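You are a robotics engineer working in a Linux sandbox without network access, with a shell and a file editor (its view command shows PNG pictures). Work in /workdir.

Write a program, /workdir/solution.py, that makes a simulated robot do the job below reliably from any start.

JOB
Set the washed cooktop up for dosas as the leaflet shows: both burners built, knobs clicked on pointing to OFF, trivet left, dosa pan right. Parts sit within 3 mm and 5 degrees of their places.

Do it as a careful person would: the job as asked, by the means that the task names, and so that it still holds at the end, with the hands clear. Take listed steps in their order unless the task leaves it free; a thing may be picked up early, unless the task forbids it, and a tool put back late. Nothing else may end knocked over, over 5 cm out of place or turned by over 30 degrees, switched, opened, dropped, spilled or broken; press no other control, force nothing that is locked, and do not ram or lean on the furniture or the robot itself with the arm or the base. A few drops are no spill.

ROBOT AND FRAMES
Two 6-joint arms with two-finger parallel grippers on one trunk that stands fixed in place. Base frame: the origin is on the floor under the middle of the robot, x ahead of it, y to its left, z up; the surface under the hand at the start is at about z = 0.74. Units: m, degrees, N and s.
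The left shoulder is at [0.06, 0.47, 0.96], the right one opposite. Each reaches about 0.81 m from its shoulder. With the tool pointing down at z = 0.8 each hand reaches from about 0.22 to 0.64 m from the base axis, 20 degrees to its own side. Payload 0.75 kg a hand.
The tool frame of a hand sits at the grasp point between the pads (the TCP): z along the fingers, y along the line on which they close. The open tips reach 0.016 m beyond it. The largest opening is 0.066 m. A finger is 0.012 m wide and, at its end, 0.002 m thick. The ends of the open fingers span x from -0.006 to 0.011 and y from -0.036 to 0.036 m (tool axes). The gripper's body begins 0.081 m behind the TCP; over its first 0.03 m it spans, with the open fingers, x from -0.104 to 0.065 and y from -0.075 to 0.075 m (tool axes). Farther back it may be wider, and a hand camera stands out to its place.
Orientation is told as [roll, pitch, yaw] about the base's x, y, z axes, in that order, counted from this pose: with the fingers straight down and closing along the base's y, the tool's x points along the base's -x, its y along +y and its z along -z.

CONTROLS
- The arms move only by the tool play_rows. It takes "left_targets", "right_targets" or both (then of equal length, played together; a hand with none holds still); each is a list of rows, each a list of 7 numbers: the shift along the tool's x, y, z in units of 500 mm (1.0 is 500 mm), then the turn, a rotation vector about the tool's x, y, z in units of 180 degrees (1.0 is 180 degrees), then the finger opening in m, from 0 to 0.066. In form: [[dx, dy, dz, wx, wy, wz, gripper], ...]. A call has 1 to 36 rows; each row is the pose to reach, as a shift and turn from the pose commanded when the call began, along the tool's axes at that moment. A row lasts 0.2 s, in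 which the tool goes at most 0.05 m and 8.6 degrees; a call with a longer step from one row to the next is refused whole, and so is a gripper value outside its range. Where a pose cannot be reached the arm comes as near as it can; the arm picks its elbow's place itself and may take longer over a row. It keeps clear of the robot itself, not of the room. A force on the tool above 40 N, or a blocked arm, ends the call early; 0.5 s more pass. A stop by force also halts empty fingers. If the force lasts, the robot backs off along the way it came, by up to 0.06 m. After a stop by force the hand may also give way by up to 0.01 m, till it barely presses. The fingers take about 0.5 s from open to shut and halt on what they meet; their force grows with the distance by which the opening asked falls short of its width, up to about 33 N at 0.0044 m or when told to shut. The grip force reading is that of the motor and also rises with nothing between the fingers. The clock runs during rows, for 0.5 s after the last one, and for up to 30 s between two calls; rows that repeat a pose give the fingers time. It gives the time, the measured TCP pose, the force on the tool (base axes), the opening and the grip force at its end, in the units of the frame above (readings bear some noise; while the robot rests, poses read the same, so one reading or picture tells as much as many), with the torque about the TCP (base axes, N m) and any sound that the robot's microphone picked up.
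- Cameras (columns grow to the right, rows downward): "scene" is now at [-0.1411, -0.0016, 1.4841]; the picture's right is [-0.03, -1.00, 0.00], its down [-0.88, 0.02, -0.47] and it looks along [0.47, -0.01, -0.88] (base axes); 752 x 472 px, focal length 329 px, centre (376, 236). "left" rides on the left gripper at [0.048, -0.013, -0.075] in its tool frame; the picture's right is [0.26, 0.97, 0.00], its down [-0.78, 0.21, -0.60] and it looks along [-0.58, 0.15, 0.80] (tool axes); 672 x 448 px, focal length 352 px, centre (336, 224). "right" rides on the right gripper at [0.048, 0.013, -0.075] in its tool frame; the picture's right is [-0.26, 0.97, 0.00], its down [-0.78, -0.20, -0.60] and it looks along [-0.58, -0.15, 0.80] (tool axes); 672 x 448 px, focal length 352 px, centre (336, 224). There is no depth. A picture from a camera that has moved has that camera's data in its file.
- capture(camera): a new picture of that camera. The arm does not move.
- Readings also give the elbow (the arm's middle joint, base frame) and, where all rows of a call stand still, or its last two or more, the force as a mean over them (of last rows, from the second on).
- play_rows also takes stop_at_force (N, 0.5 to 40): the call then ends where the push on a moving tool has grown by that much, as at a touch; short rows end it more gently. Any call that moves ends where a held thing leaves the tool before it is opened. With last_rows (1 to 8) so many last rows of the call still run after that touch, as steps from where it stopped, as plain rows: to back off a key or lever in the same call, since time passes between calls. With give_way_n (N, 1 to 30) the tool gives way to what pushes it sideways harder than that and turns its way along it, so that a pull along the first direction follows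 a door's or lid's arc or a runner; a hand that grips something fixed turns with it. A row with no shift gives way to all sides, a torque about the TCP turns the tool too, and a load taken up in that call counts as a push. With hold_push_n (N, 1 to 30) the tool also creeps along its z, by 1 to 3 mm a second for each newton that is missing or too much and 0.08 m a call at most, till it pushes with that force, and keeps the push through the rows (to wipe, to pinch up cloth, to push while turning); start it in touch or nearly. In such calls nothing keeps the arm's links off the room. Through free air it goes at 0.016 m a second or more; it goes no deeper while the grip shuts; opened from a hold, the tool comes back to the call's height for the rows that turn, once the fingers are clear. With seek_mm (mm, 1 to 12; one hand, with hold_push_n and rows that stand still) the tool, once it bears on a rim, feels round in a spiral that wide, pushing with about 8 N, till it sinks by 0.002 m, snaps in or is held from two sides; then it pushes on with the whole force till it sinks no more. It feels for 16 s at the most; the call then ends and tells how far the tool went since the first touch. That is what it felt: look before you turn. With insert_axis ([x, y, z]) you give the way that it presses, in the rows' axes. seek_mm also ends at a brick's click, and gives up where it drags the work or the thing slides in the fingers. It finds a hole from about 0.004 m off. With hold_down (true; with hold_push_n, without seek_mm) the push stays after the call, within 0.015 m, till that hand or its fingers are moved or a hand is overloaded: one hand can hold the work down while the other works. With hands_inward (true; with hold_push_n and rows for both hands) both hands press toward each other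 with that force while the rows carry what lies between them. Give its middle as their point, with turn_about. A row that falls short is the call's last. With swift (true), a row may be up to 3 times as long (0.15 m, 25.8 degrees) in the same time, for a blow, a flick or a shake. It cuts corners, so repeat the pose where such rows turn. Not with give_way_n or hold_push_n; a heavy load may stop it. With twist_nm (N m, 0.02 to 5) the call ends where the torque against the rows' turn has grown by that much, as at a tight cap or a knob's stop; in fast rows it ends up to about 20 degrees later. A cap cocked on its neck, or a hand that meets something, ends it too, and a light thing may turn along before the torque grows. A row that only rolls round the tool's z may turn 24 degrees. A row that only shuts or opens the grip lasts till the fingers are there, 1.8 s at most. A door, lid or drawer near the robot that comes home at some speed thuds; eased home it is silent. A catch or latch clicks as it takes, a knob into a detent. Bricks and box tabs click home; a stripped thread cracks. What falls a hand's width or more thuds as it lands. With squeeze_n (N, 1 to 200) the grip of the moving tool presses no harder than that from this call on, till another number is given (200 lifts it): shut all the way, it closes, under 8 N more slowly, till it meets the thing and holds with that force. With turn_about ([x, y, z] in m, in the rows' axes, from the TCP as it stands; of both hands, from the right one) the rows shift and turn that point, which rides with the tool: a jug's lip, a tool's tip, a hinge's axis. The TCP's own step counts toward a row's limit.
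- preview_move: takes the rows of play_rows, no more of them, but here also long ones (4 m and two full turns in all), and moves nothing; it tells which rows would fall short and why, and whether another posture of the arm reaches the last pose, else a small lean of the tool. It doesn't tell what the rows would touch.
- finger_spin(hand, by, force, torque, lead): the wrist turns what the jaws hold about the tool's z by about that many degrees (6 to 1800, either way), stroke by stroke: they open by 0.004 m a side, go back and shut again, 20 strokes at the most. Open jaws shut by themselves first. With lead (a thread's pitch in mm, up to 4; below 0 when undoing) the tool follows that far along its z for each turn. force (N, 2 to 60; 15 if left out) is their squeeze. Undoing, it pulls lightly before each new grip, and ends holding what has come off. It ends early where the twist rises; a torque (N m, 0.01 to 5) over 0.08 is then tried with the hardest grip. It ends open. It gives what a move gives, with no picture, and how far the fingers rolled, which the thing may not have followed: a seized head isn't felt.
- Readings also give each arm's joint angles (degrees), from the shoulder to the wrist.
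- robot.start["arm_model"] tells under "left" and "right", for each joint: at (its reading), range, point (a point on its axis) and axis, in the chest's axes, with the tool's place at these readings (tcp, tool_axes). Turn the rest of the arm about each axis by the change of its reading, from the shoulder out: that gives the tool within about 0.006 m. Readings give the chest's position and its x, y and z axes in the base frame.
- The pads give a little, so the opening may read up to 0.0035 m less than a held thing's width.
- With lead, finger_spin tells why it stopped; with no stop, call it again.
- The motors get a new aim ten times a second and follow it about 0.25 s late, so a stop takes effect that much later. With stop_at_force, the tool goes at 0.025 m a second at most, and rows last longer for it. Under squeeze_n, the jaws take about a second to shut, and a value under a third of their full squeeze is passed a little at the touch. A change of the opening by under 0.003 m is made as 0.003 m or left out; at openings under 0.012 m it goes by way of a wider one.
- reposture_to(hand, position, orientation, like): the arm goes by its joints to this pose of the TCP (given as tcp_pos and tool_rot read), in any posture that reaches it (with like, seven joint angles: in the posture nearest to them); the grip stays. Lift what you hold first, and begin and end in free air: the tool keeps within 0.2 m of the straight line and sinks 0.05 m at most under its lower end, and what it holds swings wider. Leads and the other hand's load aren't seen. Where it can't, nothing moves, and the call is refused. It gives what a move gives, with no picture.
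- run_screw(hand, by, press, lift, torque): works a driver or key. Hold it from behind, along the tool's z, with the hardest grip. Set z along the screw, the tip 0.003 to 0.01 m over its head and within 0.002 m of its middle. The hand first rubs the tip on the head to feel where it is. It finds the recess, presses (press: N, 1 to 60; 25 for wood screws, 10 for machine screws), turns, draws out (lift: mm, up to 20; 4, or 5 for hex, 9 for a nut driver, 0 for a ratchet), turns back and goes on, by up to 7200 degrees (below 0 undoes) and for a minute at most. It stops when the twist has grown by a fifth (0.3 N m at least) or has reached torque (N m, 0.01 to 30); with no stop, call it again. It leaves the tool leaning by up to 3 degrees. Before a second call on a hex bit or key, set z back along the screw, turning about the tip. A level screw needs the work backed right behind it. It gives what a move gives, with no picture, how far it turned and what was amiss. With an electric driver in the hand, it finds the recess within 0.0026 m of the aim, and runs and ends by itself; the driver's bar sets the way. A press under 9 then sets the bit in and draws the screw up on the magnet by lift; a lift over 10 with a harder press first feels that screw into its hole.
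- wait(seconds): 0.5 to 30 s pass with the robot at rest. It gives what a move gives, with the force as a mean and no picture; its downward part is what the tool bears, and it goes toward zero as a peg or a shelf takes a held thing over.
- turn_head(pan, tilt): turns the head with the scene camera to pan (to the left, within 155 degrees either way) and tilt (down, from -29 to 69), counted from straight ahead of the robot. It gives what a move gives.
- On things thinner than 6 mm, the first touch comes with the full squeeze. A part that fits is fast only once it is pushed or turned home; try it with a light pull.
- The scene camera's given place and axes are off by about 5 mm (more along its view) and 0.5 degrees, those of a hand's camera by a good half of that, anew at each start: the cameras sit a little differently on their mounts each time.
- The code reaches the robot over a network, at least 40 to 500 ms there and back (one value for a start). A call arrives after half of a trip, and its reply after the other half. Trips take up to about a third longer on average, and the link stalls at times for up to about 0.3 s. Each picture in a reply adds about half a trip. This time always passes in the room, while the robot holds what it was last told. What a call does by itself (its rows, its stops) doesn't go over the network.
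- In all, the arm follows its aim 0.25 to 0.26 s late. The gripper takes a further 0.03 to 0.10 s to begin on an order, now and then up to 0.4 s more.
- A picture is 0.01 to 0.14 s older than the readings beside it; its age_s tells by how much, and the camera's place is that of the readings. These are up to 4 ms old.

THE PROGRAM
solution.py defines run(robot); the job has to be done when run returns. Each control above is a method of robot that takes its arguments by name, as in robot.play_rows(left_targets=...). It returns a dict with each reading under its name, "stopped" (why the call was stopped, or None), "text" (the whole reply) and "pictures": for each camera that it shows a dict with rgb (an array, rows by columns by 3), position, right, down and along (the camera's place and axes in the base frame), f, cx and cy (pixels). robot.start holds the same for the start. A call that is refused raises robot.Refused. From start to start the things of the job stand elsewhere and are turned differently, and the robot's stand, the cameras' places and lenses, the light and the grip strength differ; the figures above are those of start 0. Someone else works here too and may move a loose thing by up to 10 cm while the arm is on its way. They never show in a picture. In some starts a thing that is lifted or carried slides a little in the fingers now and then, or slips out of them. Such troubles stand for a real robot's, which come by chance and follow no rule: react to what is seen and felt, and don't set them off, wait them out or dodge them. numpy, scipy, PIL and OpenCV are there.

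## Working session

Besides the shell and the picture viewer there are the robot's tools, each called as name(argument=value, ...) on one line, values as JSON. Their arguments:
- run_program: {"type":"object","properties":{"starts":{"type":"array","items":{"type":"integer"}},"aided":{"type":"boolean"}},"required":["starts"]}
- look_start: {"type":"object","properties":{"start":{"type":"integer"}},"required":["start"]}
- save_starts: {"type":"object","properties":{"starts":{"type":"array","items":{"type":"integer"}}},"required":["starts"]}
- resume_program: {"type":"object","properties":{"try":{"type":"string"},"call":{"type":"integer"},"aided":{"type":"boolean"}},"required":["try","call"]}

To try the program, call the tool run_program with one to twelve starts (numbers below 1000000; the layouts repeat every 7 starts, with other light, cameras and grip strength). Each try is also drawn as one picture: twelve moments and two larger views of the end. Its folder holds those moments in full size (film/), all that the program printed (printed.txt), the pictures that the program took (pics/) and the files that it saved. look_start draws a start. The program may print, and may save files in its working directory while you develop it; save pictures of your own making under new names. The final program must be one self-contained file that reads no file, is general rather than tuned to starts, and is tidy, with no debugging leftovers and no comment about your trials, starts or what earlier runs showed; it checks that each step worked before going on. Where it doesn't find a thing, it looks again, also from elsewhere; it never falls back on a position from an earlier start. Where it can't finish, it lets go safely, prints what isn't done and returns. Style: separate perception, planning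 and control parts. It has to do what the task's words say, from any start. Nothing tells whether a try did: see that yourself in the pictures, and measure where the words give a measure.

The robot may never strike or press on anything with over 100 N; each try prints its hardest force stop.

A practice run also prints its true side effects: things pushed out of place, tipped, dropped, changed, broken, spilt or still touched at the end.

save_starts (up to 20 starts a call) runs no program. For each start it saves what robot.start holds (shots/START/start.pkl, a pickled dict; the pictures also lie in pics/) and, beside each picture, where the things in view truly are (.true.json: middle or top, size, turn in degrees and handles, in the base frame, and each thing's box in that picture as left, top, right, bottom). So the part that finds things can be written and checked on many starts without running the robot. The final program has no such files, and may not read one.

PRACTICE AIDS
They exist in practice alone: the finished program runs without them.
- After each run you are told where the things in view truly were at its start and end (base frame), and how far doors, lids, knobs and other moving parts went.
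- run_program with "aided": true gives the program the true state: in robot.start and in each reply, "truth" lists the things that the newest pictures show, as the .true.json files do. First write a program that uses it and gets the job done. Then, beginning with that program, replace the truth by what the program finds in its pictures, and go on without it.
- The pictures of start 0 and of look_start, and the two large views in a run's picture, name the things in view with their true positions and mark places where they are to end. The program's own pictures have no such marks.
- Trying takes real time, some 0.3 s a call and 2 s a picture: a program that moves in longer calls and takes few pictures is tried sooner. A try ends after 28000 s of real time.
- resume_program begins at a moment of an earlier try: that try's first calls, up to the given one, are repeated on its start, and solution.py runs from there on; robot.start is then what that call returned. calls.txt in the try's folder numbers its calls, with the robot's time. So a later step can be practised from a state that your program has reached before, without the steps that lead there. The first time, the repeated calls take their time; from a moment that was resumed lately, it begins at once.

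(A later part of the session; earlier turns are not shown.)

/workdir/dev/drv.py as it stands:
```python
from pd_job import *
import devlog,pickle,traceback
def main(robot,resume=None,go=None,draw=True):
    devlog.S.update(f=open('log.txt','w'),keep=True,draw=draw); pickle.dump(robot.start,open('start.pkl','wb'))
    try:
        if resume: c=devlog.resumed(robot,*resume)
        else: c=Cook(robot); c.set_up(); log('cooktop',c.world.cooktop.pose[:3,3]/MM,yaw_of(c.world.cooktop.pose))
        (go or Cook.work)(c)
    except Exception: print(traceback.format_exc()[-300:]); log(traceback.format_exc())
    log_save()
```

```bash
cd /workdir; ls; ls dev; wc -l dev/p*.py dev/drv.py dev/e8.py
```

```text
dev
pics
runs
shots
solution.py
start0
tmp
__pycache__
data.py
devlog.py
drv.py
e1.py
e2.py
e3.py
e4.py
e5.py
e6.py
e7.py
e8.py
ed.py
exp.py
lg
lib.py
lq
mont.py
p0_geometry.py
p1_edges.py
p2_gripper.py
p3_kinematics.py
p4_shapes.py
p5_world.py
p6_search.py
p7_paths.py
p8_grips.py
p8b_pan.py
p9_arm.py
pa_looks.py
pb_hands.py
pc_pan.py
pd_job.py
replay.py
sh.py
shp.py
viz.py
   118 dev/p0_geometry.py
   354 dev/p1_edges.py
    59 dev/p2_gripper.py
    62 dev/p3_kinematics.py
   187 dev/p4_shapes.py
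   223 dev/p5_world.py
   103 dev/p6_search.py
   175 dev/p7_paths.py
   195 dev/p8_grips.py
   121 dev/p8b_pan.py
   182 dev/p9_arm.py
   155 dev/pa_looks.py
   266 dev/pb_hands.py
   115 dev/pc_pan.py
   138 dev/pd_job.py
    10 dev/drv.py
    15 dev/e8.py
  2478 total
```

```bash
cd /workdir/dev; cat p8b_pan.py pc_pan.py e8.py drv.py
```

```text
from p8_grips import *  #dev

# ======================================================================================
# Planning 3: the pan. It takes two hands to bear it, but it lies where only the right one reaches.
# So that hand drags it to the mouth of the lane in front of the cooktop, stands it on its rim and
# pushes it up the lane, the table bearing it all the while. Then both hands lift it.
# The pan's x points to the ear that the right hand pinches.
# ======================================================================================

AXLE = 0.071  # dragged by one ear, the pan swings about a point this far beyond its middle
LANE_MOUTH = (PLATFORM[:, 0].max() + 0.155, -0.52)
LAUNCH_YAW, LANE_YAW, MEETING_Y = -73, -83, -0.17
EAR_GRIPS = grips((140, 0, 13), 0, 54, 66, (0, -15, 15))
RIM_GRIP = grips((112, 0, 14.5), 90, 4.7, 24, (0,), lean=47, depth=11)[0].turned(205)
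WEDGE = 35


def ear_pinch(wedge):
    """The tool's pose for pinching the ear from its side. While the pan lies flat the hand has to come from
    above, with the ear wedged aslant between the fingers; it squares up as the pan is stood on its rim."""
    square = rot_y(-3.4) @ rot_z(200) @ rot_x(90)
    axes, overlap = square @ rot_x(wedge), 0.032
    gap = overlap * math.tan(wedge * DEG) + 0.004 / math.cos(wedge * DEG)
    edge = np.array([0.15, 0, 0.0205]) - 0.021 * square[:, 2]
    return pose(edge + axes @ ((0, gap / 2, overlap) - FINGERTIP), axes)


EAR_PINCH = Grip([ear_pinch(WEDGE)], ear_pinch(0), [ear_pinch(0)], 4.5 * MM, 34 * MM, 0.0)


def dragged(start, goal, ear):
    """The pan's poses as an ear (1 or -1) is led round and then pulled, till its end of the pan is at the goal."""
    axle = apply(start, (-ear * AXLE, 0, 0))
    way = (apply(goal, (ear * AXLE, 0, 0)) - axle) * [1, 1, 0]
    swing = wrap(math.atan2(ear * way[1], ear * way[0]) / DEG - yaw_of(start))
    path = [hinge(axle, rot_z(angle)) @ start for angle in np.linspace(0, swing, 2 + int(abs(swing) / 6))]
    pull = way - 2 * AXLE * unit(way)
    return path + [shifted(path[-1], share * pull) for share in np.linspace(0, 1, 2 + int(norm(pull) / 0.02))[1:]]


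def drag_grip(hand, relief, path, ear):
    """The best grip across an ear for leading the pan along a path, if there is one."""
    def cost(grip):
        return grip.cost + stance_cost(hand, relief, [step @ grip.holding for step in path], OPEN)

    best = min((grip.turned(90 - 90 * ear) for grip in EAR_GRIPS), key=cost)
    return best if np.isfinite(cost(best)) else None


def launch_pose(world):
    return flat_pose(*LANE_MOUTH, world.table_height, LAUNCH_YAW)


def at_launch(world, where):
    miss = difference(launch_pose(world), where)
    return norm(miss[:2]) < 0.016 and abs(miss[5]) < 7 * DEG


def plan_drag(world, pan):
    """The grip and the pan's path for the first of the fewest drags that bring it to the lane's mouth."""
    relief = Relief(world, [pan])
    for ears in ((1,), (-1,), (1, -1), (-1, 1), (1, -1, 1), (-1, 1, -1)):
        here, drags = pan.pose, []
        for ear in ears:
            path = dragged(here, launch_pose(world), ear)
            clear = all(relief.above(apply(step, pan.shape.skin), 0.005).min() > -0.004 for step in path)
            here = path[-1]
            drags.append((clear and drag_grip(world.hands["right"], relief, path, ear), path))
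        if at_launch(world, here) and all(grip for grip, _ in drags):
            return drags[0]
    return None


def attitude(yaw, pitch, roll):
    """The pan's axes with the pinched ear raised by `pitch` and the side toward the hand by `roll`."""
    return rot_z(yaw) @ rot_y(-pitch) @ rot_x(-roll)


def standing(shape, x, y, floor, *angles):
    """The pan's pose with its lowest point at the height `floor`."""
    axes = attitude(*angles)
    return pose((x, y, floor - (shape.skin @ axes[2]).min()), axes)


def rolled(shape, start, floor, attitudes):
    """The pan's poses as it rolls through these attitudes without sliding."""
    path = [start]
    for axes in attitudes:
        low = shape.skin[np.argmin(shape.skin @ (axes + path[-1][:3, :3])[2])]
        x, y, _ = apply(path[-1], low) - axes @ low
        path.append(pose((x, y, floor - (shape.skin @ axes[2]).min()), axes))
    return path[1:]


def stepped(first, last, count):
    return np.linspace(first, last, count + 1)[1:]


def plan_rearing(world, pan):
    """Stages of standing the pan on its rim and pushing it up the lane: the load on the hand, and its poses.
    The pan's last pose comes with them."""
    corners = ((0, 0), (20, 20), (45, 45), (45, 75), (-10, 75))
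    here, yaw, stages = pan.pose, yaw_of(pan.pose), []
    for first, last, load in zip(corners, corners[1:], (6.5, 6.0, 2.0, 0.0)):
        angles = stepped(first, last, 10)
        path = rolled(pan.shape, here, world.table_height, [attitude(yaw, *pair) for pair in angles])
        stages.append((load, [step @ ear_pinch(max(WEDGE - roll, 0)) for step, (_, roll) in zip(path, angles)]))
        here = path[-1]
    lane = (PLATFORM[:, 0].max() + apply(world.cooktop.pose, (Cooktop.FRONT, 0, 0))[0]) / 2 - 0.01
    path = [standing(pan.shape, x, y, world.table_height, heading, *corners[-1])
            for x, y, heading in stepped((*here[:2, 3], yaw), (lane, MEETING_Y, LANE_YAW), 16)]
    return stages + [(-3.0, [step @ EAR_PINCH.holding for step in path])], path[-1]


def plan_carry(world, pan, goal):
    """The pan's poses from the lane to a place over its goal: up, then across while it is levelled."""
    yaw, pitch, roll = Rotation.from_matrix(pan.pose[:3, :3]).as_euler("ZYX", degrees=True) * [1, -1, -1]
    first = np.array([*pan.pose[:2, 3], apply(pan.pose, pan.shape.skin)[:, 2].min(), yaw, pitch, roll])
    last = np.array([*goal[:2, 3], goal[2, 3] + 0.028, yaw_of(goal), 0, 0])
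    lifted = np.r_[first[:2], last[2] + 0.006, (first[3:] * 4 + last[3:]) / 5]
    return [[standing(pan.shape, *step) for step in stepped(a, b, 12)] for a, b in ((first, lifted), (lifted, last))]
from pb_hands import *  #dev

# ======================================================================================
# Control 4: moving the pan.
# ======================================================================================

PAN_SHARES = {"left": 8.9, "right": 6.1}  # N, of its weight


class PanHandler(Handler):
    def expect_pan(self, pan, where, shift_mm=6, turn_deg=3):
        self.world.put(pan, where, spread(shift_mm, turn_deg))

    def drag(self, arm, pan, grip, path):
        """Leads the pan over the table by an ear; where the soft arm lags, it aims farther."""
        self.approach(arm, pan, grip)
        self.reach_in(arm, pan.pose @ grip.holding)
        arm.set_opening(0, rows=6, squeeze_n=LIGHT_SQUEEZE)
        log("ear gap", arm.gap / MM)  #dev
        self.check_hold(arm, grip)
        hold = inverse(path[0]) @ arm.tool
        target = path[-1] @ hold
        arm.follow([leg_through(arm.hand, [step @ hold for step in path])], 1.5 * SLOW, free=False)
        aim = target
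        for _ in range(3):
            lag = (target - arm.tool)[:3, 3] * [1, 1, 0]
            log("lag", lag / MM, yaw_of(target @ inverse(arm.tool)), self.link.readings[arm.name + "_contact_force"])  #dev
            if norm(lag) > 6 * MM:
                aim = shifted(aim, 0.8 * lag)
                arm.glide(aim, SLOW, free=False)
        arm.glide(arm.tool, SLOW, free=False)
        end = arm.tool @ inverse(hold)
        self.world.put(pan, flat_pose(*end[:2, 3], pan.pose[2, 3], yaw_of(end)), leeway(pan.shape, (10, 10, 1), 0.5, 6))
        arm.set_opening(OPEN, squeeze_n=FULL_SQUEEZE)
        arm.glide(backed(arm.tool, 0.06), CARRY)
        self.verify(pan)
        log("wanted", path[-1][:3, 3] / MM, yaw_of(path[-1]), "got", pan.pose[:3, 3] / MM, yaw_of(pan.pose)); log_truth(self, pan, "dragged")  #dev

    def fetch(self, arm, pan):
        """Drags the pan to the mouth of the lane."""
        for _ in range(6):
            if abs(wrap(yaw_of(pan.pose) + 120)) > 90:
                self.world.put(pan, pan.pose @ flat_pose(0, 0, 0, 180), leeway(pan.shape, (3, 3, 1), 0.5, 2))
            if at_launch(self.world, pan.pose):
                return
            plan = plan_drag(self.world, pan)
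            if plan is None:
                break
            self.drag(arm, pan, *plan)
        raise Setback("the pan can't be brought within reach of both hands")

    def rear(self, arm, pan):
        """Pinches an ear, stands the pan on its rim and pushes it up the lane."""
        self.approach(arm, pan, EAR_PINCH)
        arm.glide(pan.pose @ EAR_PINCH.taking[0], SLOW, free=False)
        log("at ear", difference(pan.pose @ EAR_PINCH.taking[0], arm.tool) / U6)  #dev
        arm.set_opening(0, rows=6, squeeze_n=FULL_SQUEEZE)
        log("ear gap", arm.gap / MM)  #dev
        if not 8 * MM < arm.gap < 30 * MM:
            raise Setback("the fingers missed the pan's ear")
        stages, end = plan_rearing(self.world, pan)
        for load, tools in stages:
            arm.load = load
            arm.follow([leg_through(arm.hand, [arm.tool, *tools])], SLOW, free=False)
            log("reared", arm.gap / MM, (arm.tool - tools[-1])[:3, 3] / MM, difference(tools[-1], arm.tool)[3:] / DEG, self.link.readings[arm.name + "_contact_force"])  #dev
            pan.pose = arm.tool @ inverse(EAR_PINCH.holding); self.link.capture("scene"); log_truth(self, pan, "reared")  #dev
            if arm.gap < 2 * MM:
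                raise Setback("the pan's ear has slipped out")
        self.expect_pan(pan, arm.tool @ inverse(EAR_PINCH.holding), 8, 4)

    def join(self, arm, pan):
        """Pinches the pan's rim while the other hand holds it up."""
        def stance(back):
            return backed(pan.pose @ RIM_GRIP.holding, back)

        self.world.observe(self.world.view(self.link.capture("scene"), self.world.head), pan)
        arm.opening = OPEN
        self.take_route(arm, stance(FAR))
        for back in (NEAR, 0.02):
            if not self.spot(self.snap(arm), pan):
                raise Setback("the pan is not where it should stand")
            log_truth(self, pan, "join")  #dev
            arm.opening = RIM_GRIP.opening
            arm.glide(stance(back), SLOW)
        arm.settle(stance(0.02), FINGERTIP, tolerance=1.5 * MM)
        arm.glide(stance(0), SLOW, free=False)
        log("at rim", difference(stance(0), arm.tool) / U6)  #dev
        arm.set_opening(0, rows=4, squeeze_n=FULL_SQUEEZE)
        log("rim gap", arm.gap / MM)  #dev
        self.check_hold(arm, RIM_GRIP)

    def bear(self, pan, path, pace):
        """Moves the pan through these poses with both hands."""
        holds = {arm: inverse(pan.pose) @ arm.tool for arm in self.arms}
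        follow({arm: [leg_through(arm.hand, [step @ hold for step in (pan.pose, *path)])] for arm, hold in holds.items()},
               pace, free=False)
        for arm, hold in holds.items(): log("  borne", arm.name, arm.gap / MM, (arm.tool - path[-1] @ hold)[:3, 3] / MM, difference(path[-1] @ hold, arm.tool)[3:] / DEG, self.link.readings[arm.name + "_contact_force"])  #dev
        lag = np.mean([(arm.tool - path[-1] @ hold)[:3, 3] for arm, hold in holds.items()], axis=0)
        self.expect_pan(pan, shifted(path[-1], lag))
        self.link.capture("scene"); log_truth(self, pan, "borne")  #dev

    def move_pan(self, pan, seat):
        left, right = self.arms
        self.fetch(right, pan)
        checkpoint(self)  #dev
        self.rear(right, pan)
        checkpoint(self)  #dev
        self.join(left, pan)
        checkpoint(self)  #dev
        for arm in self.arms:
            arm.load = PAN_SHARES[arm.name]
        for path in plan_carry(self.world, pan, self.world.cooktop.pose @ seat):
            self.bear(pan, path, SLOW)
        self.spot(self.get_bearings(left), pan); log_truth(self, pan, "hover")  #dev
        checkpoint(self)  #dev
from drv import *
RIM=grips((112, 0, 14.5), 90, 4.7, 24, (0,), lean=47, depth=11)
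def go(c):
    W=c.world; pan=c.choose(c.places[-1]); arm=c.arms[1]; relief=Relief(W,[pan])
    cands=[(stance_cost(arm.hand,relief,[pan.pose@g.turned(225-yaw_of(pan.pose)).holding],.024),i) for i,g in enumerate(RIM)]; log(cands)
    grip=RIM[min(cands)[1]].turned(225-yaw_of(pan.pose))
    c.approach(arm, pan, grip); c.reach_in(arm, pan.pose @ grip.holding)
    arm.set_opening(0, rows=4, squeeze_n=200); hold = inverse(pan.pose) @ arm.tool; log('gap',arm.gap/MM)
    P=pan.pose; x,y,z=P[:3,3]; a=yaw_of(P); here=np.array([x,y,a])
    for d in [(-.04,-.04,0),(-.05,0,0),(0,-.05,0),(0,0,25),(0,0,-25),(-.05,0,0),(0,0.03,0),(0.03,0,0)]:
        path=[flat_pose(p[0],p[1],z,p[2]) for p in np.linspace(here,here+d,6)]; here=here+d
        arm.follow([leg_through(arm.hand, [step @ hold for step in path])], 1.5 * SLOW, free=False)
        t=path[-1]@hold; e=arm.tool@inverse(hold)
        log('gap',arm.gap/MM,'lag',(t-arm.tool)[:3,3]/MM,difference(t,arm.tool)[3:]/DEG,'plan',path[-1][:2,3]/MM,yaw_of(path[-1]),'rigid',e[:2,3]/MM,yaw_of(e)); c.snap(arm)
        t=[t for t in devlog.S['truth'] if 'dosa' in t['name']][0]; log('    true',np.array(t['centre'])*1000,t['yaw'],t['tilt'])
from pd_job import *
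import devlog,pickle,traceback
def main(robot,resume=None,go=None,draw=True):
    devlog.S.update(f=open('log.txt','w'),keep=True,draw=draw); pickle.dump(robot.start,open('start.pkl','wb'))
    try:
        if resume: c=devlog.resumed(robot,*resume)
        else: c=Cook(robot); c.set_up(); log('cooktop',c.world.cooktop.pose[:3,3]/MM,yaw_of(c.world.cooktop.pose))
        (go or Cook.work)(c)
    except Exception: print(traceback.format_exc()[-300:]); log(traceback.format_exc())
    log_save()
```

```bash
cd /workdir/dev; cat p0_geometry.py p2_gripper.py p3_kinematics.py p4_shapes.py
```

```text
import copy
import math
from dataclasses import dataclass, replace
from functools import cached_property
from itertools import product

import cv2
import numpy as np
from scipy.linalg import block_diag
from scipy.spatial.transform import Rotation
from devlog import log, log_fit, log_call, log_save, log_truth, log_misfit, U6, checkpoint  #dev

# ======================================================================================
# Geometry: poses are 4 x 4 matrices, lengths are in m, named angles in degrees.
# ======================================================================================

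MM = 0.001
DEG = np.pi / 180
UP = np.array([0.0, 0.0, 1.0])
FINGERS_DOWN = np.diag([-1.0, 1.0, -1.0])


def turn(vector):
    return cv2.Rodrigues(np.asarray(vector, float))[0]


def turn_vector(matrix):
    return Rotation.from_matrix(matrix).as_rotvec()


def rot_x(angle):
    cos, sin = math.cos(angle * DEG), math.sin(angle * DEG)
    return np.array([[1, 0, 0], [0, cos, -sin], [0, sin, cos]])


def rot_y(angle):
    cos, sin = math.cos(angle * DEG), math.sin(angle * DEG)
    return np.array([[cos, 0, sin], [0, 1, 0], [-sin, 0, cos]])


def rot_z(angle):
    cos, sin = math.cos(angle * DEG), math.sin(angle * DEG)
    return np.array([[cos, -sin, 0], [sin, cos, 0], [0, 0, 1]])


def pose(position=(0, 0, 0), rotation=None):
    matrix = np.eye(4)
    matrix[:3, 3] = position
    if rotation is not None:
        matrix[:3, :3] = rotation
    return matrix


def flat_pose(x, y, z, yaw=0.0):
    return pose((x, y, z), rot_z(yaw))


def inverse(matrix):
    return pose(-matrix[:3, :3].T @ matrix[:3, 3], matrix[:3, :3].T)


def apply(matrix, points):
    return np.asarray(points) @ matrix[:3, :3].T + matrix[:3, 3]


def shifted(matrix, shift):
    return pose(matrix[:3, 3] + shift, matrix[:3, :3])


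def hinge(point, rotation):
    """The motion that turns things about a point."""
    return pose(point - rotation @ point, rotation)


def nudge(delta):
    """The pose of a small shift delta[:3] and turn delta[3:]."""
    return pose(delta[:3], turn(delta[3:]))


def difference(first, second):
    """The nudge that leads from the first pose to the second, in the first one's axes."""
    step = inverse(first) @ second
    return np.r_[step[:3, 3], turn_vector(step[:3, :3])]


def yaw_of(matrix):
    return np.arctan2(matrix[1, 0] - matrix[0, 1], matrix[0, 0] + matrix[1, 1]) / DEG


def lean_of(matrix):
    return np.arccos(np.clip(matrix[2, 2], -1, 1)) / DEG


def wrap(angle, period=360.0):
    return (angle + period / 2) % period - period / 2


def norm(vector):
    return float(np.linalg.norm(vector))


def unit(vectors):
    return vectors / np.maximum(np.linalg.norm(vectors, axis=-1, keepdims=True), 1e-12)


def spread(shift_mm, turn_deg):
    """Covariance of a nudge from its standard deviations (one or three values each)."""
    return np.diag(np.r_[np.broadcast_to(shift_mm, 3) * MM, np.broadcast_to(turn_deg, 3) * DEG] ** 2)


def adjoint(frame):
    """Turns a nudge of `frame` into the same motion as a nudge of the frame in which `frame` is given."""
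    axes = frame[:3, :3]
    return np.block([[axes, np.cross(frame[:3, 3], axes.T).T], [np.zeros((3, 3)), axes]])


def carry_spread(covariance, frame):
    return adjoint(frame) @ covariance @ adjoint(frame).T
from p1_edges import *  #dev

SIDES = {"left": 1, "right": -1}
MOUNT_SPREAD = spread((2.0, 2.0, 4.5), 0.3)


def nominal_mount(side):
    """The hand camera's pose in the tool frame, as built."""
    axes = Rotation.from_euler("ZYZ", [165.167 * side, 36.6, -90], degrees=True).as_matrix()
    return pose((0.0484, -0.0127 * side, -0.0744), axes)


def paint_hull(mask, picture, points):
    """Marks the convex hull of points that are given in the camera's frame."""
    near = 0.01
    ahead, behind = points[points[:, 2] >= near], points[points[:, 2] < near]
    if len(ahead) == 0:
        return
    share = (ahead[:, None, 2:] - near) / (ahead[:, None, 2:] - behind[None, :, 2:])
    cuts = ahead[:, None] + share * (behind[None] - ahead[:, None])
    pixels = np.clip(picture.project(np.vstack([ahead, cuts.reshape(-1, 3)])), -3e4, 3e4)
    cv2.fillConvexPoly(mask, cv2.convexHull(np.int32(np.rint(pixels))), 1)


def widened(mask, radius):
    return cv2.dilate(mask, cv2.getStructuringElement(cv2.MORPH_ELLIPSE, (2 * radius + 1,) * 2))


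class Fingers:
    """Both fingers in the tool frame. Their points are (x, outward from the pad, z) in mm."""
    roughness = 0.0
    TIP = ((9.0, -0.25, 16), (-0.6, -0.25, 16))
    FRONT = ((-0.6, -0.25, 16), (-21.05, 5.5, -40))
    RIDGE = ((8.97, 2.54, 16), (16.4, 18.5, -20.8))
    BLADE = TIP + (RIDGE[0], (20.3, 26.8, -40), (21, 4, -40), (-30, 8, -64), (-25, 27, -50))
    KNUCKLE = tuple((x, y, z) for y in (4, 25) for x, z in
                    ((21, -40), (27, -43.5), (30, -50), (28, -57), (21, -62), (8, -72), (-25, -66)))

    def __init__(self, gap):
        self.gap = gap

    def points(self, corners, side):
        return (np.array(corners) * MM + [0, self.gap / 2, 0]) * [1, side, 1]

    def outline(self, eye):
        lines = []
        for side in (-1, 1):
            lines.append(segment(*self.points(self.RIDGE, side), (0.5, side, 0.5), 1))
            if side * eye[1] < self.gap / 2 - 4 * MM:
                lines.append(segment(*self.points(self.TIP, side), UP, 1, weight=3.0, step=0.6 * MM))
                lines.append(segment(*self.points(self.FRONT, side), (-1, 0, 0), 1))
        return Outline.join(lines)

    def cover(self, picture, placed):
        mask = np.zeros_like(picture.blocked)
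        for side in (-1, 1):
            for corners in (self.BLADE, self.KNUCKLE):
                paint_hull(mask, picture, apply(placed, self.points(corners, side)))
        return mask
from p2_gripper import *  #dev

# ======================================================================================
# The arms' kinematics. Joints, in degrees: waist, shoulder, elbow, forearm roll, wrist, tool roll.
# ======================================================================================

UPPER_ARM, ELBOW_BEND = math.hypot(0.3, 0.06), math.degrees(math.atan2(0.06, 0.3))
FOREARM, HAND = 0.3, 0.1997
JOINT_RANGE = np.array([(-170, 170), (-100, 68), (22, 172), (-155, 155), (12, 122), (-168, 168)], float)
TOOL_IN_WRIST = np.array([[0.0, 0.0, 1.0], [0.0, 1.0, 0.0], [-1.0, 0.0, 0.0]])


class Linkage:
    """One arm's ideal chain from the shoulder to the TCP."""

    def __init__(self, side, shoulder):
        self.side, self.shoulder = side, np.asarray(shoulder, float)

    def tool(self, joints):
        waist, shoulder, elbow, roll, wrist, spin = joints
        heading = rot_z(-self.side * waist)
        forearm = heading @ rot_y(shoulder + elbow - 90)
        hand = forearm @ rot_x(-self.side * roll) @ rot_y(wrist) @ rot_x(-self.side * spin)
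        upper = heading @ rot_y(shoulder + ELBOW_BEND)
        position = self.shoulder + UPPER_ARM * upper[:, 2] + FOREARM * forearm[:, 0] + HAND * hand[:, 0]
        return pose(position, hand @ TOOL_IN_WRIST)

    def joints(self, tool):
        """The joints for a tool pose; beyond its reach the arm is stretched out toward it."""
        x, y, z = tool[:3, 3] - HAND * tool[:3, 2] - self.shoulder
        reach = min(max(math.sqrt(x * x + y * y + z * z), 0.02), UPPER_ARM + FOREARM - 1e-6)
        heading, rise = math.atan2(y, x) / DEG, math.atan2(z, math.hypot(x, y)) / DEG
        lift = math.acos((UPPER_ARM ** 2 + reach ** 2 - FOREARM ** 2) / (2 * UPPER_ARM * reach)) / DEG
        pitch = math.acos((FOREARM ** 2 + reach ** 2 - UPPER_ARM ** 2) / (2 * FOREARM * reach)) / DEG - rise
        shoulder = 90 - rise - lift - ELBOW_BEND
        hand = (rot_z(heading) @ rot_y(pitch)).T @ tool[:3, :3] @ TOOL_IN_WRIST.T
        roll, spin = math.atan2(hand[1, 0], -hand[2, 0]) / DEG, math.atan2(hand[0, 1], hand[0, 2]) / DEG
        wrist = math.acos(max(-1.0, min(1.0, hand[0, 0]))) / DEG
        return np.array([-self.side * heading, shoulder, pitch + 90 - shoulder,
                         -self.side * roll, wrist, -self.side * spin])

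    def jacobian(self, joints):
        """The TCP's shift for each degree of each joint."""
        here = self.tool(joints)[:3, 3]
        return np.array([(self.tool(joints + 0.01 * step)[:3, 3] - here) / 0.01 for step in np.eye(6)]).T


def joint_margin(joints):
    """Degrees between the joints and the nearest end of their working ranges."""
    return float(min((joints - JOINT_RANGE[:, 0]).min(), (JOINT_RANGE[:, 1] - joints).min()))


def gravity_sag(joints):
    """How far the arm's own weight turns each soft joint from its aim."""
    pitch = (joints[1] + joints[2] - 90) * DEG
    upper, fore, hand = math.sin((joints[1] + ELBOW_BEND) * DEG), math.cos(pitch), math.cos(pitch + joints[4] * DEG)
    return np.array([0, 0.96 * upper + 0.59 * fore + 0.15 * hand, 0.57 * fore + 0.12 * hand, 0, 0.07, 0])


def joint_friction(joints):
    """How far each joint trails its aim through friction."""
    return np.array([0.24, 0.25 + 0.44 * abs(gravity_sag(joints)[1]), 0.47, 0.17, 0.13, 0.32])
from p3_kinematics import *  #dev

# ======================================================================================
# Perception 2: the things of the job. Each has its origin in the middle of its foot.
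# `hulls` are convex pieces that cover it; `period` is the turn after which it looks the same.
# ======================================================================================


def rim_points(radius, height, count=16, centre=(0, 0), arc=(0, 360)):
    angle = np.linspace(*arc, count) * DEG
    return np.c_[centre[0] + radius * np.cos(angle), centre[1] + radius * np.sin(angle), np.full(count, height)]


def drum(*rims, count=21):
    """A convex hull round (radius, height) pairs in mm."""
    return np.vstack([rim_points(radius * MM, height * MM, count) for radius, height in rims])


def hoop(*rims):
    """Convex pieces of a ring whose section has these (radius, height) corners in mm."""
    return [np.vstack([rim_points(radius * MM, height * MM, 3, arc=(angle, angle + 20)) for radius, height in rims])
            for angle in range(0, 360, 20)]


def block(xs, ys, zs):
    return np.array([(x, y, z) for x in xs for y in ys for z in zs], float)


PLATFORM = block((-0.3, 0.185), (-0.62, 0.62), (0.835,))
ARM_BASES = [rim_points(0.11, 1.0, centre=(0.06, 0.47 * side)) for side in (-1, 1)]


class Cooktop:
    """Its origin lies on the top, halfway between the burners; x points to the back."""
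    name, period, height, roughness, least_support = "cooktop", 360, 0.0, 0.0, 0.5
    ABOVE_TABLE = 0.0937
    BURNER_Y, DIAL_X, WELL_RADIUS = 0.135, -0.1657, 0.0834
    FRONT, BACK, HALF_WIDTH = -0.2047, 0.1258, 0.2698
    SOCKET_TOP, DIAL_TOP = -0.0428, 0.0019
    LABELS = ((0.037, 0.0), (0.0, 0.0459), (-0.012, -0.0449))
    hulls = [block((FRONT, BACK), (-HALF_WIDTH, HALF_WIDTH), (0,))]
    SURROUNDINGS = (block((0.18, 0.4), (-0.24, 0.24), (0.06,)), block((0.21, 0.4), (-0.24, 0.24), (0.32,)),
                    block((0.39, 0.6), (-1.2, 1.2), (0.6,)), block((0.073, 0.085), (0.27, 0.292), (-0.037,)))

    def __init__(self):
        lines = [rectangle(self.FRONT, self.BACK, -self.HALF_WIDTH, self.HALF_WIDTH, 0, 0, weight=0.25, step=3 * MM)]
        sockets = []
        for y in (-self.BURNER_Y, self.BURNER_Y):
            lines.append(circle(self.WELL_RADIUS, 0, 1, centre=(0, y), step=2 * MM))
            lines.append(circle(0.0265, self.DIAL_TOP, -1, centre=(self.DIAL_X, y), weight=0.5))
            for label_x, label_y in np.add(self.LABELS, (self.DIAL_X, y)):
                lines.append(rectangle(label_x - 0.0054, label_x + 0.0054, label_y - 0.0139, label_y + 0.0139,
                                       0.0002, 1))
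            sockets += [circle(radius, self.SOCKET_TOP, sign, centre=(0, y), weight=0.5)
                        for radius, sign in ((0.024, -1), (0.0184, 1))]
        self.top, self.sockets = Outline.join(lines), Outline.join(sockets)

    def outline(self, eye):
        points = self.sockets.points
        crossing = points + (eye - points) * -points[:, 2:] / (eye[2] - points[:, 2:])
        off_burner = np.hypot(crossing[:, 0], crossing[:, 1] - np.sign(points[:, 1]) * self.BURNER_Y)
        lines = [self.top, self.sockets[off_burner < self.WELL_RADIUS - 3 * MM]]
        for y in (-self.BURNER_Y, self.BURNER_Y):
            lines += flanks((0.0027, 0.003), (0.0027, 0.011), eye, -1, YELLOW, centre=(self.DIAL_X, y))
        return Outline.join(lines)


class Part:
    """A loose part. A search tries it at `scan_turns`; `least_support` of its outline has to show."""
    period, roughness, scan_turns, least_support = 0, 0.0, (0,), 0.45

    @cached_property
    def height(self):
        return max(hull[:, 2].max() for hull in self.hulls)

    @cached_property
    def skin(self):
        return np.unique(np.vstack(self.hulls).round(5), axis=0)

    @cached_property
    def radius(self):
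        return np.hypot(*self.skin[:, :2].T).max()


class Cup(Part):
    name = "burner cup"
    BODY = Lathe([(0, 0), (15, 0), (15, 30.2), (28.7, 45.1), (28.7, 64.7), (10.9, 64.7), (10.9, 69.8), (9.5, 72.2),
                  (0, 72.2)], rims=(1, 3, 4, 5, 6))
    BORE = circle(0.0078, 0.0722, 1)
    hulls = [drum((15, 0), (15, 30)), drum((15, 30), (29, 45), (29, 65)), drum((11, 65), (11, 72.5))]

    def outline(self, eye):
        return Outline.join([self.BODY.outline(eye, 0), self.BORE])


class Crown(Part):
    name, roughness = "burner crown", 0.6 * MM
    BODY = Lathe([(14, 0), (29, 0), (29, 8.2), (23.3, 15.8), (13.6, 15.8)], rims=range(5))
    hulls = [drum((29, 0), (29, 8.1), (23.2, 15.8))]

    def outline(self, eye):
        edges = self.BODY.outline(eye, -1, YELLOW, inner_weight=0.25)
        outer = edges[edges.channel == YELLOW]
        return Outline.join([edges, Outline.of(outer.points, outer.tangent, outer.out, 0)])


class Knob(Part):
    """Its pointer shows along x."""
    name, period, scan_turns = "knob", 360, range(0, 360, 30)
    SKIRT = Lathe([(0, 0), (21.5, 0), (20, 13.8), (8, 18.8), (0, 18.8)], rims=(1, 2))
    FIN = np.array([(20, -3.1), (20, 3.1), (0, 5.7), (-19.4, 5.2), (-19.4, -5.2), (0, -5.7)]) * MM
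    TOP = 0.0323
    POINTER = rectangle(0.0037, 0.019, -0.0016, 0.0016, TOP, -1, weight=1.5, trim=0.3 * MM)
    hulls = [drum((22.4, 0), (21, 15)), np.vstack([np.c_[FIN, np.full(6, 0.015)], np.c_[FIN, np.full(6, TOP)]])]

    def outline(self, eye):
        skirt = self.SKIRT.outline(eye, 1, inner_weight=0)
        crossing = skirt.points + (eye - skirt.points) * (0.022 - skirt.points[:, 2:]) / (eye[2] - skirt.points[:, 2:])
        behind_fin = (np.abs(crossing[:, :2]) < (0.028, 0.011)).all(1)
        fin = Outline.join(prism(self.FIN, 0.015, self.TOP, eye, 1))
        clear = ~self.SKIRT.pierced(fin.points, fin.points - eye) & (fin.points[:, 2] > 0.017)
        return Outline.join([skirt[~behind_fin & (skirt.weight > 0)], fin[clear], self.POINTER])


class Tray(Part):
    name, roughness, least_support = "drip tray", 0.8 * MM, 0.3
    HOLE, LIP_TOP = 0.048, 0.0015
    RIM, LIP = circle(0.0878, 0.0105, 0, step=1.5 * MM), circle(0.049, 0.0015, 0, step=1.5 * MM)
    hulls = hoop((46.5, 0), (46.5, 4), (89.5, 9), (86, 14))

    def outline(self, eye):
        edges = Outline.join([silhouette(self.RIM, 0.0017, 0.0017, eye, 1),
                              silhouette(self.LIP, 0.0024, 0.0024, eye, -1)])
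        return Outline.join([edges, tinted(edges, 0, 0.5)])


class Support(Part):
    name, period = "pan support", 90
    RING = circle(0.096, 0.0026, 1, step=2 * MM)
    PRONG = np.array([(44, 27.5), (66, 22.5), (84, 11.7), (89, 8), (98, 8), (98, 27.5), (96, 30.8), (45.7, 30.8)]) * MM
    PRONG_FRAMES = [pose(rotation=rot_z(angle) @ rot_x(90)) for angle in (0, 90, 180, 270)]
    hulls = hoop((90.4, 0), (90.4, 7), (102, 7), (102, 0)) + [
        apply(frame, [(r * MM, z * MM, side * MM) for r, z in ((44, 27), (44, 30.8), (98, 30.8), (98, 7), (89, 7))
                      for side in (-1, 1)]) for frame in PRONG_FRAMES]

    def outline(self, eye):
        lines = [silhouette(self.RING, 0.0056, 0.0038, eye, side) for side in (-1, 1)]
        for frame in self.PRONG_FRAMES:
            edges = Outline.join(prism(self.PRONG, -1.1 * MM, 1.1 * MM, apply(inverse(frame), eye), 1)).moved(frame)
            lines.append(edges[edges.points[:, 2] > 0.0125])
        return Outline.join(lines)


class Trivet(Part):
    """Its crossed prongs lie toward +y."""
    name, period, roughness, scan_turns, least_support = "trivet", 360, 1.0 * MM, range(0, 180, 9), 0.3
    OUTSIDE = Outline.join([chain(np.c_[side, (4.3, 4.3)] * MM, 1) for side in (
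        ((48.4, -47), (48.4, 47)), ((52, 43), (-52, 43)), ((-48.4, 47), (-48.4, -47)), ((-52, -43), (52, -43)))])
    INSIDE = Outline.join([chain(np.c_[side, (4.3, 4.3)] * MM, 1) for side in (
        ((47, -21), (47, 6)), ((14, 42.4), (-15, 42.4)), ((-48.4, 8), (-48.4, -20)), ((-27, -42.7), (26, -42.7)))])
    PRONGS = Outline.join([chain(np.c_[corners, np.full(len(corners), 7)] * MM, 1, trim=0.3 * MM) for corners in (
        ((-29.8, -31.1), (-19.7, -21.9), (-23.4, -16.2), (-38.2, -24.3)),
        ((38.4, -25.6), (22.4, -15.1), (15.5, -17.9), (28.5, -30.9)),
        ((-37.5, 10.5), (-34.2, 15.7), (-21, 22.3), (-17.9, 32.5)),
        ((16.9, 32.9), (19.7, 25.2), (18.2, 20.1), (20.8, 15.1), (26.1, 18.8), (34.4, 14), (38.9, 8.2)))])
    hulls = [block(xs, ys, (0, 9)) * MM for side in (-1, 1) for xs, ys in (
        ((39 * side, 57.5 * side), (-52, 0, 52)), ((-57.5, 0, 57.5), (34 * side, 52 * side)),
        ((17 * side, 40 * side), (15, 35)), ((17 * side, 40 * side), (-15, -35)))]

    def outline(self, eye):
        edges = Outline.join([silhouette(self.OUTSIDE, 0.0085, 0.0043, eye, 1),
                              silhouette(self.INSIDE, 0.0085, 0.0043, eye, -1), self.PRONGS])
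        return Outline.join([edges, tinted(edges, 1)])


class Pan(Part):
    """Its ears lie along x."""
    name, period = "dosa pan", 180
    HALF_EAR = np.array([(121.3, -32.4, 21.5), (134.3, -26.9, 22.3), (149.3, -21.2, 23.1), (161.3, -15.3, 23.8),
                         (169.3, -10.2, 24.3), (173.8, -3.9, 24.6)]) * MM
    EAR = np.vstack([HALF_EAR, HALF_EAR[::-1] * [1, -1, 1]])
    EDGES = Outline.join([circle(0.1232, 0.0221, 1, step=2 * MM, arc=(18, 162)), chain(EAR, 1, trim=0)])
    hulls = [drum((100, 0), (125.5, 20.5), (123.5, 24), count=73)] + [
        np.vstack([ear + 1.5 * MM * UP, ear - 3 * MM * UP]) for ear in (EAR, EAR * [-1, 1, 1])]

    def outline(self, eye):
        return Outline.join([self.EDGES, self.EDGES.moved(pose(rotation=rot_z(180)))])
```

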